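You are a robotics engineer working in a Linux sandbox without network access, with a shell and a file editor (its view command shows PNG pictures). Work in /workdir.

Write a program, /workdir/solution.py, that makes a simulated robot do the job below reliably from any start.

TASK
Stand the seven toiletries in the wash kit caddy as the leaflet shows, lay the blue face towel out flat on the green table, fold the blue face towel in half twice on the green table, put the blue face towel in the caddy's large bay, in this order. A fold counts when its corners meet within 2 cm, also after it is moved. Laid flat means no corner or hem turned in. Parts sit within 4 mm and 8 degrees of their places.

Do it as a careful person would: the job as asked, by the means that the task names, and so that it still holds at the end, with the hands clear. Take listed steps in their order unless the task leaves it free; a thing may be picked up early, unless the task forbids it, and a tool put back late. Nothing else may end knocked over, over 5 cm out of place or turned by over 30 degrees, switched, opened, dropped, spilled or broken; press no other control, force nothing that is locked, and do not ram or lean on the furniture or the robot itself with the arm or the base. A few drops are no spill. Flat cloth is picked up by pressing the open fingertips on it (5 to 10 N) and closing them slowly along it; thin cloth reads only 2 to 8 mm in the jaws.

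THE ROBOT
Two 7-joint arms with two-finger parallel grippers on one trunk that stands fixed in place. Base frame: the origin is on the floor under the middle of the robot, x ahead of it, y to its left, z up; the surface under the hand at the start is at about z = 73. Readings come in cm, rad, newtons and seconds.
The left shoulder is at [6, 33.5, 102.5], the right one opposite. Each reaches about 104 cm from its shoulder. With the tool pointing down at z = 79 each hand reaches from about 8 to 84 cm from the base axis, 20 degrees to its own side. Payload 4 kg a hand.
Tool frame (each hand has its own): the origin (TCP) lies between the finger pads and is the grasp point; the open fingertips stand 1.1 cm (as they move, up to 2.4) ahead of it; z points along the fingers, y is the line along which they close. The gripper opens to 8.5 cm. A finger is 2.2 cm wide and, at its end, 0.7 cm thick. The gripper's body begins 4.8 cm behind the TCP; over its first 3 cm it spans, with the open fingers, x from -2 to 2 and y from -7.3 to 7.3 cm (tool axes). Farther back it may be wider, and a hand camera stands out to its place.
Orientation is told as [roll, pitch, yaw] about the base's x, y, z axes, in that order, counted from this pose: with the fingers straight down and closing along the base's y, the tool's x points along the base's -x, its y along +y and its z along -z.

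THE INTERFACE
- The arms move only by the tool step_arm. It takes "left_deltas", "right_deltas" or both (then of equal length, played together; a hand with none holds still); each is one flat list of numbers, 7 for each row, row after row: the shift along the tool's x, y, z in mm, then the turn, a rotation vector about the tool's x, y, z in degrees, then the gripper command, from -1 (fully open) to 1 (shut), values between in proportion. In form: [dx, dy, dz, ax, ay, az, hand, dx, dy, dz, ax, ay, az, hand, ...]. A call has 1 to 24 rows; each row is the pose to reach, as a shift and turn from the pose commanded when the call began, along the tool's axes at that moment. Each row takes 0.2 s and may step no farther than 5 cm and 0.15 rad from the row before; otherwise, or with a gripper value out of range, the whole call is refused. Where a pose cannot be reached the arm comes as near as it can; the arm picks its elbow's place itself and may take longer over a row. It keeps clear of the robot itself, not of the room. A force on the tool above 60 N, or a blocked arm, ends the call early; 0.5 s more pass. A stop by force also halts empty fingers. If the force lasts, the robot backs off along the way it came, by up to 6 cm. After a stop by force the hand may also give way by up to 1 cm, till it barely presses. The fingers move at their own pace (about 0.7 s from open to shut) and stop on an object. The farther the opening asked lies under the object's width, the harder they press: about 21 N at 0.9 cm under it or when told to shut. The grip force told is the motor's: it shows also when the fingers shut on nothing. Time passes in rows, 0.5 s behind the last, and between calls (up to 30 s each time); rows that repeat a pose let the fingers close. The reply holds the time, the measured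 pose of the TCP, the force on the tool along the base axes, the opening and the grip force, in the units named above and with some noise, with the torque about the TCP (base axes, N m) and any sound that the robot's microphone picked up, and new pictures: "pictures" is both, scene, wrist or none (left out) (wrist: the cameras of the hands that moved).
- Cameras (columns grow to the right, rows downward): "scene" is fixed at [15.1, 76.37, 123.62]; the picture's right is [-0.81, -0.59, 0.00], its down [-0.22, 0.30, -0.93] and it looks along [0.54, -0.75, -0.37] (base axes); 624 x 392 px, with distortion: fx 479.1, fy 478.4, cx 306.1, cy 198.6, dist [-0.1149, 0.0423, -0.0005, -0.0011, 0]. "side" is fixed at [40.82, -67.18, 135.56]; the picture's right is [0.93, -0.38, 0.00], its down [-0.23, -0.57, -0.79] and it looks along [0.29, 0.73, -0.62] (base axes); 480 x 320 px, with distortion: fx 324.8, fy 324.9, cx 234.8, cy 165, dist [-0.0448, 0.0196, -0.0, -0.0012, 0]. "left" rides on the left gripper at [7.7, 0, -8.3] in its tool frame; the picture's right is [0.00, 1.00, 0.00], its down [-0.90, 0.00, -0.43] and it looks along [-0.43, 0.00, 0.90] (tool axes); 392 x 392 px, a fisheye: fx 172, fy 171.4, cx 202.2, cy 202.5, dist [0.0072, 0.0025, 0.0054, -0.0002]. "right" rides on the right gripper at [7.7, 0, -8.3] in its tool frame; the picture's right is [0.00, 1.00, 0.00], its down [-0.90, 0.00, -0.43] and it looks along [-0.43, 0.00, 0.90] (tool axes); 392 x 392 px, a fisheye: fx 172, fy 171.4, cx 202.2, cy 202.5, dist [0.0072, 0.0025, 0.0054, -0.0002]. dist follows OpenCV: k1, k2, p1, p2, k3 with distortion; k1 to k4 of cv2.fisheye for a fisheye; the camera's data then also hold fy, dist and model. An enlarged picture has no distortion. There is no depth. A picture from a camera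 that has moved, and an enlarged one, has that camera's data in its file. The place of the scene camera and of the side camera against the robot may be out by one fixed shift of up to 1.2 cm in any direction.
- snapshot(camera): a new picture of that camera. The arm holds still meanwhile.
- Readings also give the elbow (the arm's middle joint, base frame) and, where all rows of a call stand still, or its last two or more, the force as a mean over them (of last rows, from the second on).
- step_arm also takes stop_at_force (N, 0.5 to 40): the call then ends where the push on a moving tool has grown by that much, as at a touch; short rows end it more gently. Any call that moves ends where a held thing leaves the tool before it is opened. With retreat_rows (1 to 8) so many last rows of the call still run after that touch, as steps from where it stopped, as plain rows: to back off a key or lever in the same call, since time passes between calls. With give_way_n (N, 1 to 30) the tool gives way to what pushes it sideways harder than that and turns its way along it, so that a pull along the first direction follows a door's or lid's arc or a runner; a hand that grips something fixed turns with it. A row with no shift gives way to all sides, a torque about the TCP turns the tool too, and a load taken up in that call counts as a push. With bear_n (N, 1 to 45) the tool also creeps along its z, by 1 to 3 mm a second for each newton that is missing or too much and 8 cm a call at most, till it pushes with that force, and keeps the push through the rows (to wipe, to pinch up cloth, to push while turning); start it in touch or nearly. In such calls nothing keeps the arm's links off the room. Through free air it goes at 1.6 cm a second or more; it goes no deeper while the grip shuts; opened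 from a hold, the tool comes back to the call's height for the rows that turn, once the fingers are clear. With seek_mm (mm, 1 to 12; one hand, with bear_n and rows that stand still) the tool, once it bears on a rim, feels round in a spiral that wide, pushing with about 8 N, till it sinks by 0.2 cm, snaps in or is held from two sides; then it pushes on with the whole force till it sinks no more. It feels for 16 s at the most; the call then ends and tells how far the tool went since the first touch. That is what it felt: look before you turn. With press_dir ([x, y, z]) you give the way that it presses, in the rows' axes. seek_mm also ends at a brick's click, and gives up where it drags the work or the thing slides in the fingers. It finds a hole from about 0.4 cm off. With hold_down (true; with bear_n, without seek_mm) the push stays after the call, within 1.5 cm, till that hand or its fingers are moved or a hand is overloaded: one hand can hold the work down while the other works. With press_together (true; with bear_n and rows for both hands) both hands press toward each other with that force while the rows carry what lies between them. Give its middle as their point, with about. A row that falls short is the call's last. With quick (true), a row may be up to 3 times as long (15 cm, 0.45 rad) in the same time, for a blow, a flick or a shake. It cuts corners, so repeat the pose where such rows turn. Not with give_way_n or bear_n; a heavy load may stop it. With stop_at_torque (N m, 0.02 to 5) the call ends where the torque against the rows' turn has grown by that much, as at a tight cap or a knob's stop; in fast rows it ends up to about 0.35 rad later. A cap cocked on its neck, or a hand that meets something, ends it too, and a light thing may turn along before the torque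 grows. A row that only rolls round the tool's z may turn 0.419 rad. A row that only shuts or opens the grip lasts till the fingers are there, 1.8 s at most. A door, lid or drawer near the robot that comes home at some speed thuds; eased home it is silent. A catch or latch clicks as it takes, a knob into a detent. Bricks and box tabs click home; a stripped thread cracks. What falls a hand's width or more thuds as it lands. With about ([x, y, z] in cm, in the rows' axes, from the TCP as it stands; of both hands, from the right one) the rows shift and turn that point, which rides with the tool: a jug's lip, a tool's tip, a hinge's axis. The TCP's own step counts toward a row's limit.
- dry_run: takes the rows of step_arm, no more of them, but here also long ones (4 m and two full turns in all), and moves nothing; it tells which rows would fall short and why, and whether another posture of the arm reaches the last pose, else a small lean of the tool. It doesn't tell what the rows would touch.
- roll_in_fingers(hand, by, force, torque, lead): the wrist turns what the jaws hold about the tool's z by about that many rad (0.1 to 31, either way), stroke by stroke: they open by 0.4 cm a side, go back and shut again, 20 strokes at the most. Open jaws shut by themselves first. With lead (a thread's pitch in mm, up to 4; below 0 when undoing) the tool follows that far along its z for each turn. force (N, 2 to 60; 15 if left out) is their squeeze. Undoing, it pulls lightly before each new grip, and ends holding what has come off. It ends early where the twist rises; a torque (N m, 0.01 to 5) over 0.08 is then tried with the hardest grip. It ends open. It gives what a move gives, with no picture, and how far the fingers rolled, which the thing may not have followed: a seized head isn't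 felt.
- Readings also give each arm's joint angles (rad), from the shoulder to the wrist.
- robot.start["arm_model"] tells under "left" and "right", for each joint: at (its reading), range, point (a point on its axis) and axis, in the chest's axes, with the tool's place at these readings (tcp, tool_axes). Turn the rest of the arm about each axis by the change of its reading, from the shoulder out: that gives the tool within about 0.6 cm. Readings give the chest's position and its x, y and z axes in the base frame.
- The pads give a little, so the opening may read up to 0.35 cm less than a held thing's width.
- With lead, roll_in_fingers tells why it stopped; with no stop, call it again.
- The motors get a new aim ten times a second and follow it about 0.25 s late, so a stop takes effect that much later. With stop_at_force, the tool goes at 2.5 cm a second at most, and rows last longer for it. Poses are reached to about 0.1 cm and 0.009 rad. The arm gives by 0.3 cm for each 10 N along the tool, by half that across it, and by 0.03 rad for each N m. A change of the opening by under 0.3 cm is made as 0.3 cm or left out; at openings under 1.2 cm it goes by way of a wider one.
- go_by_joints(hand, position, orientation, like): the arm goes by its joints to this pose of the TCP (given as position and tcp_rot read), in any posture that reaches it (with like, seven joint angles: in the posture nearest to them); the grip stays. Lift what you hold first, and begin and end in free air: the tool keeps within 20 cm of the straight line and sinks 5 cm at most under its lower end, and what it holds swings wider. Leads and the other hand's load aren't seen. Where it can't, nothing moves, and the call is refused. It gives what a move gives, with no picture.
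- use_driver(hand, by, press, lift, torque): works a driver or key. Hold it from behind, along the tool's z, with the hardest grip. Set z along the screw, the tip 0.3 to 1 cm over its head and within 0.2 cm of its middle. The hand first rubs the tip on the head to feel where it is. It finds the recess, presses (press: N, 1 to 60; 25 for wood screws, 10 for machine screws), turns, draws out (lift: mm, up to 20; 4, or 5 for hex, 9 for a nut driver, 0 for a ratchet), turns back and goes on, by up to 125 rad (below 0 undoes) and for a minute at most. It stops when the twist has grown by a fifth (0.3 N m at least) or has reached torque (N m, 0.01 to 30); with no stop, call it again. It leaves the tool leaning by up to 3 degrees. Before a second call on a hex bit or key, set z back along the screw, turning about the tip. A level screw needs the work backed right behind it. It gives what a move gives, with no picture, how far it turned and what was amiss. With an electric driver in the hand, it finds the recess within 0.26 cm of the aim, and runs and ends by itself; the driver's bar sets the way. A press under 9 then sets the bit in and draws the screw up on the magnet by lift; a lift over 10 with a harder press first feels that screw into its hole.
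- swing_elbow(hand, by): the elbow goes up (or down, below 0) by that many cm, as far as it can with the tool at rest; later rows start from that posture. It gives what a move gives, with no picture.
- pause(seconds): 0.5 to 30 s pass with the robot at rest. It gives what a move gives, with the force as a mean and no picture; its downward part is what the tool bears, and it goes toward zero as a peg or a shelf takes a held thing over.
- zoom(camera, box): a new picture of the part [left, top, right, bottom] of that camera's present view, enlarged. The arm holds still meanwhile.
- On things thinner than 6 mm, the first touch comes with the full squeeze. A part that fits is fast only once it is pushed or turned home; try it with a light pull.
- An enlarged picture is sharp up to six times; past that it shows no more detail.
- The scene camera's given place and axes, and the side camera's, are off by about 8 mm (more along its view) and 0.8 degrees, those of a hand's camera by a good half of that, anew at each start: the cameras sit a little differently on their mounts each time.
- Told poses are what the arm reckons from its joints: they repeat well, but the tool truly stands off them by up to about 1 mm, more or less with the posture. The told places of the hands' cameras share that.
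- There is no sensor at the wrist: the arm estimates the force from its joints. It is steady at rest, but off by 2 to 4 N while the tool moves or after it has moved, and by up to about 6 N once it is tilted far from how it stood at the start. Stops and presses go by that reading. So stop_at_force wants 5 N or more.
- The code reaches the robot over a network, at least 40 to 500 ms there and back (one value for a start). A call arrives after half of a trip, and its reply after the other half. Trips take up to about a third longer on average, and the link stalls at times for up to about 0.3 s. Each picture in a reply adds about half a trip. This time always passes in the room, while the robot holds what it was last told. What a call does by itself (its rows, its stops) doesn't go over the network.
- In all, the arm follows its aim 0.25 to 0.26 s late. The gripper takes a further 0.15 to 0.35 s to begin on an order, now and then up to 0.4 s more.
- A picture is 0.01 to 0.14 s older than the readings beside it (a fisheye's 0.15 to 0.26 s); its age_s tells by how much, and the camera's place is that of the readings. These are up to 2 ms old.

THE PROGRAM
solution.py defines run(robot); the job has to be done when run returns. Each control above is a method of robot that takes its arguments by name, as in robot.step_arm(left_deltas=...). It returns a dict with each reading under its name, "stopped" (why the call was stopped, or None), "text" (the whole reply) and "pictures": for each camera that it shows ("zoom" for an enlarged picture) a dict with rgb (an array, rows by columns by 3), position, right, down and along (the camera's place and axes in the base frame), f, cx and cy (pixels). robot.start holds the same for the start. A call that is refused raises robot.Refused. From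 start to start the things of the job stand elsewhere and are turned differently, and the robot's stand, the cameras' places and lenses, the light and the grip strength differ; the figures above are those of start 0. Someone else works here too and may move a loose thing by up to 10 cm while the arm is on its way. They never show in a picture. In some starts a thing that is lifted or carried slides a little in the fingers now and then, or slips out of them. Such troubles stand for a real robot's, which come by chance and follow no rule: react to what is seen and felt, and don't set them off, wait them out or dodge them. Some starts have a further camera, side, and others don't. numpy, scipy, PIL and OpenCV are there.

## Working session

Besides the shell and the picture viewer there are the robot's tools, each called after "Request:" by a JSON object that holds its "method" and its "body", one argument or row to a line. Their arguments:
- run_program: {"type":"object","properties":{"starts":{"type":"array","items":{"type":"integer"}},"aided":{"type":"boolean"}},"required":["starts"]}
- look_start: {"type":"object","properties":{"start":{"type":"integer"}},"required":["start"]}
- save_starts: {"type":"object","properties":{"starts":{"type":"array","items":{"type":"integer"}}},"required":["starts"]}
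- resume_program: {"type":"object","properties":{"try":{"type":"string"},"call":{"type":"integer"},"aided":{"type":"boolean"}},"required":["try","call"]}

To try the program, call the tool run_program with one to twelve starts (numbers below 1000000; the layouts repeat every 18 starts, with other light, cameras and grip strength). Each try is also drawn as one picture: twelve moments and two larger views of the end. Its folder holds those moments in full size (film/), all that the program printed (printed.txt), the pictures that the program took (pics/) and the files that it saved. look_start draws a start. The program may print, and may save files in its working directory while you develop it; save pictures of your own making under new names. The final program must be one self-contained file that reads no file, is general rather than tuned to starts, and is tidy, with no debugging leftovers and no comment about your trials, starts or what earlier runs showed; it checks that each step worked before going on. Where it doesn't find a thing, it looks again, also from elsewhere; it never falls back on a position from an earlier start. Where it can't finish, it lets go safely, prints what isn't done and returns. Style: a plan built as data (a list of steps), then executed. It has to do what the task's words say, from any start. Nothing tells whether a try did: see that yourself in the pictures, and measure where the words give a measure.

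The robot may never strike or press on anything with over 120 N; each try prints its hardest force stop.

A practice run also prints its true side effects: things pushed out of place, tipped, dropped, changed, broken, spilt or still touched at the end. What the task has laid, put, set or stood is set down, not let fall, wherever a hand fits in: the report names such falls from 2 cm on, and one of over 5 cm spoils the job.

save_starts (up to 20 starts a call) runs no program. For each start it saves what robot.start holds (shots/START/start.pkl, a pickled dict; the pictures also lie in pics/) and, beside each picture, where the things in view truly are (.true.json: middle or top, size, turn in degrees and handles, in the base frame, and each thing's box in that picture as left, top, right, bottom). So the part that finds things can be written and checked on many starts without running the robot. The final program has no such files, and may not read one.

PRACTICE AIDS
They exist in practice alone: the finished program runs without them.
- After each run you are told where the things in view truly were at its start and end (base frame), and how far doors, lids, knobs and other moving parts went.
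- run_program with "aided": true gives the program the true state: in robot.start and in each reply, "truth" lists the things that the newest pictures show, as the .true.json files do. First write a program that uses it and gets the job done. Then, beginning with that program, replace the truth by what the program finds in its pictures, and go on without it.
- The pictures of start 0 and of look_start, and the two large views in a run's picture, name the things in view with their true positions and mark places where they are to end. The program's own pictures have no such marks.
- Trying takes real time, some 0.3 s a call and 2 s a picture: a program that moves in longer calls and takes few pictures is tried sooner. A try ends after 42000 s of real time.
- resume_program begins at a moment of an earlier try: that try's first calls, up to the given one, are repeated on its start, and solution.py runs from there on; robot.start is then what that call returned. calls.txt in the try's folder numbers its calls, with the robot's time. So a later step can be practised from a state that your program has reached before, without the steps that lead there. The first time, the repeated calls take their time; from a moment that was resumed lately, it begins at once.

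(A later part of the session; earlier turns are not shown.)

```bash
cd /workdir; wc -l dev/*.py; cat dev/mk.sh; cat dev/p1_core.py
```

```text
    13 dev/cv.py
    71 dev/dbg.py
    23 dev/e1.py
    56 dev/e2.py
    89 dev/e3.py
    30 dev/e4.py
    15 dev/e5.py
    37 dev/e6.py
   125 dev/e7.py
   145 dev/lib0.py
    19 dev/mm.py
    21 dev/mont.py
     6 dev/off.py
   368 dev/p1_core.py
    98 dev/p2_edges.py
   375 dev/p3_things.py
   376 dev/p4_toiletries.py
   372 dev/p5_towel.py
    18 dev/pk.py
    11 dev/pv.py
    15 dev/summ.py
    23 dev/t1.py
    13 dev/t10.py
    21 dev/t11.py
    16 dev/t12.py
    15 dev/t13.py
    15 dev/t14.py
    15 dev/t15.py
     9 dev/t16.py
    20 dev/t17.py
     9 dev/t18.py
    17 dev/t19.py
    27 dev/t2.py
    13 dev/t20.py
    15 dev/t21.py
    26 dev/t3.py
    24 dev/t4.py
    13 dev/t5.py
    21 dev/t6.py
    13 dev/t7.py
    18 dev/t8.py
    32 dev/t9.py
    18 dev/tf.py
    24 dev/ts.py
    15 dev/tv.py
  2715 total
#!/bin/bash
cd /workdir; cat "$@" > solution.py; python3 -m py_compile solution.py; date
"""Stand seven toiletries in the wash kit caddy, then lay out, fold and stow the face towel.

Lengths are in cm and angles in rad, in the base frame. A pose is [x, y, z, lean x, lean y, yaw]:
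the tool points down, is turned by yaw, and is then leaned by the rotation vector (lean x, lean y).
"""
import itertools

import cv2
import numpy as np
from scipy import ndimage
from scipy.optimize import least_squares
from scipy.spatial.transform import Rotation

HANDS = ("left", "right")
SIDE = {"left": 1.0, "right": -1.0}
DOWN = np.diag([-1.0, 1.0, -1.0])
UP = np.array([0.0, 0.0, 1.0])
OPEN = 8.5
WRIST_BEHIND_TCP = 31.0
WRIST_REACH = (26.6, 70.5)
ROW_TURN = 0.13


class Trouble(Exception):
    """A step did not work."""


# ---------------------------------------------------------------- geometry

def unit(v):
    v = np.asarray(v, float)
    return v / (np.linalg.norm(v) + 1e-12)


def heading(angle):
    return np.array([np.cos(angle), np.sin(angle)])


def angle_of(v):
    return float(np.arctan2(v[1], v[0]))


def left_of(v):
    return np.array([-v[1], v[0]])


def wrapped(angle, period=2 * np.pi):
    return (angle + period / 2) % period - period / 2


def turned(vector):
    return Rotation.from_rotvec(vector).as_matrix()


def make_pose(xy, z, yaw=0.0, lean=(0.0, 0.0)):
    return np.array([xy[0], xy[1], z, lean[0], lean[1], yaw], float)


def lean_toward(direction, angle):
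    """The lean that swings the fingertips toward a level direction."""
    return -left_of(direction) * angle


def axes_of(pose):
    return turned([pose[3], pose[4], 0.0]) @ turned([0.0, 0.0, pose[5]]) @ DOWN


def pose_of(position, axes, near_yaw):
    back = -axes[:, 2]
    hinge = np.cross(UP, back)
    lean = unit(hinge) * np.arctan2(np.linalg.norm(hinge), back[2])
    flat = turned(-lean) @ axes @ DOWN
    yaw = near_yaw + wrapped(np.arctan2(flat[1, 0], flat[0, 0]) - near_yaw)
    return np.array([*position, lean[0], lean[1], yaw])


def shifted(pose, shift):
    pose = np.array(pose, float)
    pose[:len(shift)] += shift
    return pose


def raised(pose, by):
    return shifted(pose, [0.0, 0.0, by])


def tip_length(opening):
    """How far the fingertips stand ahead of the TCP."""
    return float(np.interp(opening, [0, 2, 4, 5, 6, 8.5], [2.42, 2.42, 2.27, 2.12, 1.9, 1.1]))


def tips_at(pose, opening=0.0):
    """The TCP pose that puts the fingertips where the given pose is."""
    return shifted(pose, -axes_of(pose)[:, 2] * tip_length(opening))


def tips_of(pose, opening=0.0):
    return shifted(pose, axes_of(pose)[:, 2] * tip_length(opening))


# ---------------------------------------------------------------- cameras

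class View:
    """One picture with its camera; `error` is the mount's shift and turn in camera axes."""

    def __init__(self, picture, error=np.zeros(6)):
        self.picture = picture
        self.rgb = picture.get("rgb")
        axes = np.column_stack([picture["right"], picture["down"], picture["along"]])
        self.place = np.asarray(picture["position"], float) + axes @ error[:3]
        self.axes = axes @ turned(error[3:])
        self.focal = np.array([picture["f"], picture.get("fy", picture["f"])])
        self.middle = np.array([picture["cx"], picture["cy"]])

    def project(self, points):
        local = (np.asarray(points, float) - self.place) @ self.axes
        model, k = self.picture.get("model"), self.picture.get("dist")
        if model == "fisheye":
            radius = np.hypot(local[..., 0], local[..., 1]) + 1e-9
            angle = np.arctan2(radius, local[..., 2])
            scale = angle * np.polyval([k[3], k[2], k[1], k[0], 1.0], angle ** 2) / radius
        else:
            scale = 1.0 / np.maximum(local[..., 2], 1e-3)
            if model == "radial":
                square = np.minimum((local[..., :2] ** 2).sum(-1) * scale ** 2, 2.0)
                scale = scale * (1 + k[0] * square + k[1] * square ** 2)
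        return local[..., :2] * scale[..., None] * self.focal + self.middle

    def shows(self, pixels, margin=1.0):
        size = np.array(self.rgb.shape[1::-1])
        return ((pixels >= margin) & (pixels <= size - 1 - margin)).all(-1)

    def hides(self, bodies, points):
        """Which points lie behind one of the bodies, each given by points round it."""
        mask = np.zeros(self.rgb.shape[:2], np.uint8)
        for body in bodies:
            body = body[(body - self.place) @ self.axes[:, 2] > 1.0]
            if len(body):
                cv2.fillConvexPoly(mask, cv2.convexHull(np.int32(self.project(body))), 1)
        return self.sample(self.project(points), cv2.dilate(mask, np.ones((7, 7)))) > 0

    def sample(self, pixels, image=None):
        """Interpolated values of the picture, or of an image made from it."""
        image = self.rgb if image is None else image
        flat = np.clip(pixels, -9, 9999).astype(np.float32).reshape(-1, 2)
        count = len(flat)
        flat = np.resize(flat, (-(-count // 2048), 2048, 2))
        values = cv2.remap(image.astype(np.float32), flat, None, cv2.INTER_LINEAR,
                           borderMode=cv2.BORDER_REPLICATE)
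        return values.reshape(-1, *image.shape[2:])[:count].reshape(pixels.shape[:-1] + image.shape[2:])


# ---------------------------------------------------------------- the robot

class Arm:
    """The kinematic model of one arm, and what is known of its state."""

    def __init__(self, hand, start):
        model = start["arm_model"][hand]
        chest, origin = np.array(start["chest axes"]).T, np.array(start["chest position"])
        self.hand, self.side = hand, SIDE[hand]
        self.home = np.array(model["at"])
        self.limits = np.array(model["range"])
        self.points = np.array(model["point"]) @ chest.T + origin
        self.hinges = np.array(model["axis"]) @ chest.T
        self.tcp = chest @ model["tcp"] + origin
        self.tool = chest @ np.array(model["tool_axes"]).T
        self.shoulder = self.points[1]
        self.pose = np.zeros(6)
        self.read(start)
        self.asked = self.opening if self.opening > 8.0 else 0.0

    def read(self, reply):
        name = self.hand + "_"
        self.joints = np.array(reply[name + "joint angles"])
        self.opening = reply[name + "grip_width"]
        self.force = np.array(reply[name + "contact_force"])
        self.axes = Rotation.from_euler("xyz", reply[name + "tcp_rot"]).as_matrix() @ DOWN
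        position = reply[name + "position"]
        self.pose = pose_of(position, self.axes,
                            self.bearing(position) + self.side * (np.pi - self.joints[6]))

    def bearing(self, place):
        return angle_of(np.asarray(place[:2]) - self.shoulder[:2])

    def last_joint(self, pose):
        """About where the wrist's last joint stands at a pose."""
        return np.pi - self.side * (pose[5] - self.bearing(pose))

    def unwound(self, pose, near=None, slack=0.3):
        """The same pose with the full turn of yaw that the wrist can take."""
        near = self.pose[5] if near is None else near
        options = [shifted(pose, [0, 0, 0, 0, 0, 2 * np.pi * k]) for k in range(-3, 4)]
        return min((p for p in options if abs(self.last_joint(p)) <= np.pi + slack),
                   key=lambda p: abs(p[5] - near))

    def stretch(self, pose):
        """How far the wrist would have to go out beyond its reach (above 0) or in (below 0)."""
        distance = np.linalg.norm(pose[:3] - WRIST_BEHIND_TCP * axes_of(pose)[:, 2] - self.shoulder)
        return distance - np.clip(distance, *WRIST_REACH)

    def in_reach(self, pose, level=False):
        """The pose, leaned as little as the reach needs; level keeps both fingertips equally high."""
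        direction = heading(self.bearing(pose)) * np.sign(self.stretch(pose))
        if level:
            direction = heading(pose[5]) * np.sign(heading(pose[5]) @ direction)
        for angle in np.arange(0.0, 0.8, 0.03):
            leaned = shifted(pose, [0, 0, 0, *lean_toward(direction, angle)])
            if self.stretch(leaned) == 0:
                break
        return leaned

    def forward(self, joints):
        """The joints' places, the TCP and the tool's axes at the given joint angles."""
        axes, origin, places = np.eye(3), np.zeros(3), []
        turns = Rotation.from_rotvec(self.hinges * (joints - self.home)[:, None]).as_matrix()
        for turn, point in zip(turns, self.points):
            places.append(axes @ point + origin)
            origin = origin + axes @ (point - turn @ point)
            axes = axes @ turn
        return np.array(places), axes @ self.tcp + origin, axes @ self.tool

    def posture(self, pose):
        """Joint angles for a pose, with the elbow high and a little outward."""
        axes, bearing = axes_of(pose), self.bearing(pose)
        outward = np.append(left_of(heading(bearing)) * self.side, 0.0)

        def misfit(joints):
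            places, tcp, tool = self.forward(joints)
            return np.r_[tcp - pose[:3], 30 * Rotation.from_matrix(tool.T @ axes).as_rotvec(),
                         0.01 * ((places[3] - self.shoulder) @ outward - 4.0),
                         0.5 * max(0.0, abs(joints[6]) - 2.5)]

        guess = np.array([-self.side * bearing, 0.7, 0.0, 1.3, 0.0, 1.1,
                          np.clip(self.last_joint(pose), -2.6, 2.6)])
        low, high = self.limits[:, 0] + 0.05, self.limits[:, 1] - 0.05
        return least_squares(misfit, np.clip(guess, low, high), bounds=(low, high), max_nfev=40).x


class Body:
    """Moves the arms and takes pictures."""

    def __init__(self, robot):
        self.robot = robot
        self.arms = {hand: Arm(hand, robot.start) for hand in HANDS}
        self.camera_error = {hand: np.zeros(6) for hand in HANDS}
        self.lens, self.mount, self.at_rest = {}, {}, True
        for hand, arm in self.arms.items():
            picture = robot.start["pictures"][hand]
            view = View(picture)
            self.lens[hand] = picture
            self.mount[hand] = (arm.axes.T @ (view.place - arm.pose[:3]), arm.axes.T @ view.axes)

    def read(self, reply):
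        for arm in self.arms.values():
            arm.read(reply)
        self.at_rest = False
        return reply

    def rest(self, seconds=0.5):
        if not self.at_rest:
            self.read(self.robot.pause(seconds=seconds))
            self.at_rest = True

    def play(self, rows, **options):
        """Plays rows (pose and opening) for one or both hands; returns why it stopped, or None."""
        count, done = len(next(iter(rows.values()))), 0
        while done < count:
            take = min(24, count - done)
            while take > 1 and any(abs(path[done + take - 1][5] - self.arms[hand].pose[5]) > 2.8
                                   for hand, path in rows.items()):
                take -= 1
            deltas = {}
            for hand, path in rows.items():
                arm, numbers = self.arms[hand], []
                for row in path[done:done + take]:
                    numbers += [*(10 * arm.axes.T @ (row[:3] - arm.pose[:3])),
                                *Rotation.from_matrix(arm.axes.T @ axes_of(row)).as_rotvec(degrees=True),
                                np.clip(1 - 2 * row[6] / OPEN, -1, 1)]
                deltas[hand + "_deltas"] = [float(number) for number in numbers]
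            try:
                stopped = self.read(self.robot.step_arm(**deltas, **options))["stopped"]
            except self.robot.Refused as refusal:
                return f"refused: {refusal}"
            done += take
            for hand, path in rows.items():
                self.arms[hand].asked = path[done - 1][6]
            if stopped:
                return stopped
        return None

    def follow(self, legs, opening=None, step=4.0, rows=1, **options):
        """Straight legs through each hand's poses, at most `step` a row and at least `rows` a leg."""
        legs = {hand: np.atleast_2d(poses) for hand, poses in legs.items()}
        here = {hand: np.append(self.arms[hand].pose, self.arms[hand].asked) for hand in legs}
        paths = {hand: [] for hand in legs}
        for index in range(len(next(iter(legs.values())))):
            there = {hand: np.append(poses[index], here[hand][6] if opening is None else opening)
                     for hand, poses in legs.items()}
            ways = [there[hand] - here[hand] for hand in legs]
            count = int(np.ceil(max(rows, *(np.linalg.norm(way[:3]) / step for way in ways),
                                    *(np.linalg.norm(way[3:6]) / ROW_TURN for way in ways))))
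            for hand in legs:
                paths[hand] += list(np.linspace(here[hand], there[hand], count + 1)[1:])
            here = there
        return self.play(paths, **options)

    def miss(self, hand, pose):
        """How far a hand is from a pose, with a turn counted at a hand's length."""
        arm = self.arms[hand]
        turn = Rotation.from_matrix(arm.axes.T @ axes_of(pose)).magnitude()
        return float(np.linalg.norm(arm.pose[:3] - pose[:3]) + 10 * turn)

    def move(self, legs, opening=None, step=4.0, rows=1, within=1.0):
        """Like follow, but the hands have to arrive."""
        stopped = self.follow(legs, opening, step, rows)
        ends = {hand: np.atleast_2d(poses)[-1] for hand, poses in legs.items()}
        if not stopped and max(self.miss(hand, end) for hand, end in ends.items()) > within:
            stopped = self.follow(ends, opening, step=min(step, 2.0))
        if stopped or max(self.miss(hand, end) for hand, end in ends.items()) > within:
            raise Trouble(stopped or "a hand did not reach its place")

    def grip(self, hands, opening, rows=1):
        return self.follow({hand: self.arms[hand].pose for hand in hands}, opening, rows=rows)

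    def swing(self, hand, pose):
        """Goes by the joints, through free air, and ends in a roomy posture."""
        arm = self.arms[hand]
        orientation = Rotation.from_matrix(axes_of(pose) @ DOWN).as_euler("xyz")
        try:
            self.read(self.robot.go_by_joints(
                hand=hand, position=[float(v) for v in pose[:3]],
                orientation=[float(v) for v in orientation], like=[float(v) for v in arm.posture(pose)]))
        except self.robot.Refused:
            pass
        if self.miss(hand, pose) > 0.5 or abs(arm.pose[5] - pose[5]) > 1.0:
            self.move({hand: pose})

    def camera(self, hand, pose=None):
        """The hand's camera, at the present or another pose, without a picture."""
        pose = self.arms[hand].pose if pose is None else pose
        offset, axes = self.mount[hand]
        right, down, along = (axes_of(pose) @ axes).T
        return View(dict(self.lens[hand], position=pose[:3] + axes_of(pose) @ offset,
                         right=right, down=down, along=along), self.camera_error[hand])

    def camera_over(self, hand, place, yaw, lean=(0.0, 0.0)):
        """The pose that puts the hand's camera at a place."""
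        pose = make_pose(place, place[2], yaw, lean)
        return shifted(pose, -axes_of(pose) @ self.mount[hand][0])

    def look(self, hand, points):
        """An enlarged picture from the hand's camera that holds the given points."""
        self.rest()
        camera = self.camera(hand)
        pixels = camera.project(np.reshape(points, (-1, 3)))
        size = np.array(camera.rgb.shape[1::-1])
        low, high = np.clip(pixels.min(0), 30, size - 70), np.clip(pixels.max(0), 70, size - 30)
        middle, half = (low + high) / 2, np.maximum((high - low) / 2, 20)
        box = np.r_[np.maximum(middle - half, 0), np.minimum(middle + half, size)]
        reply = self.robot.zoom(camera=hand, box=[int(round(v)) for v in box])
        return View(reply["pictures"]["zoom"], self.camera_error[hand])


def block(middle, half):
    """The eight corners of an upright box."""
    signs = np.array([[x, y, z] for x in (-1, 1) for y in (-1, 1) for z in (-1, 1)])
    return np.asarray(middle, float) + signs * np.asarray(half, float)
```

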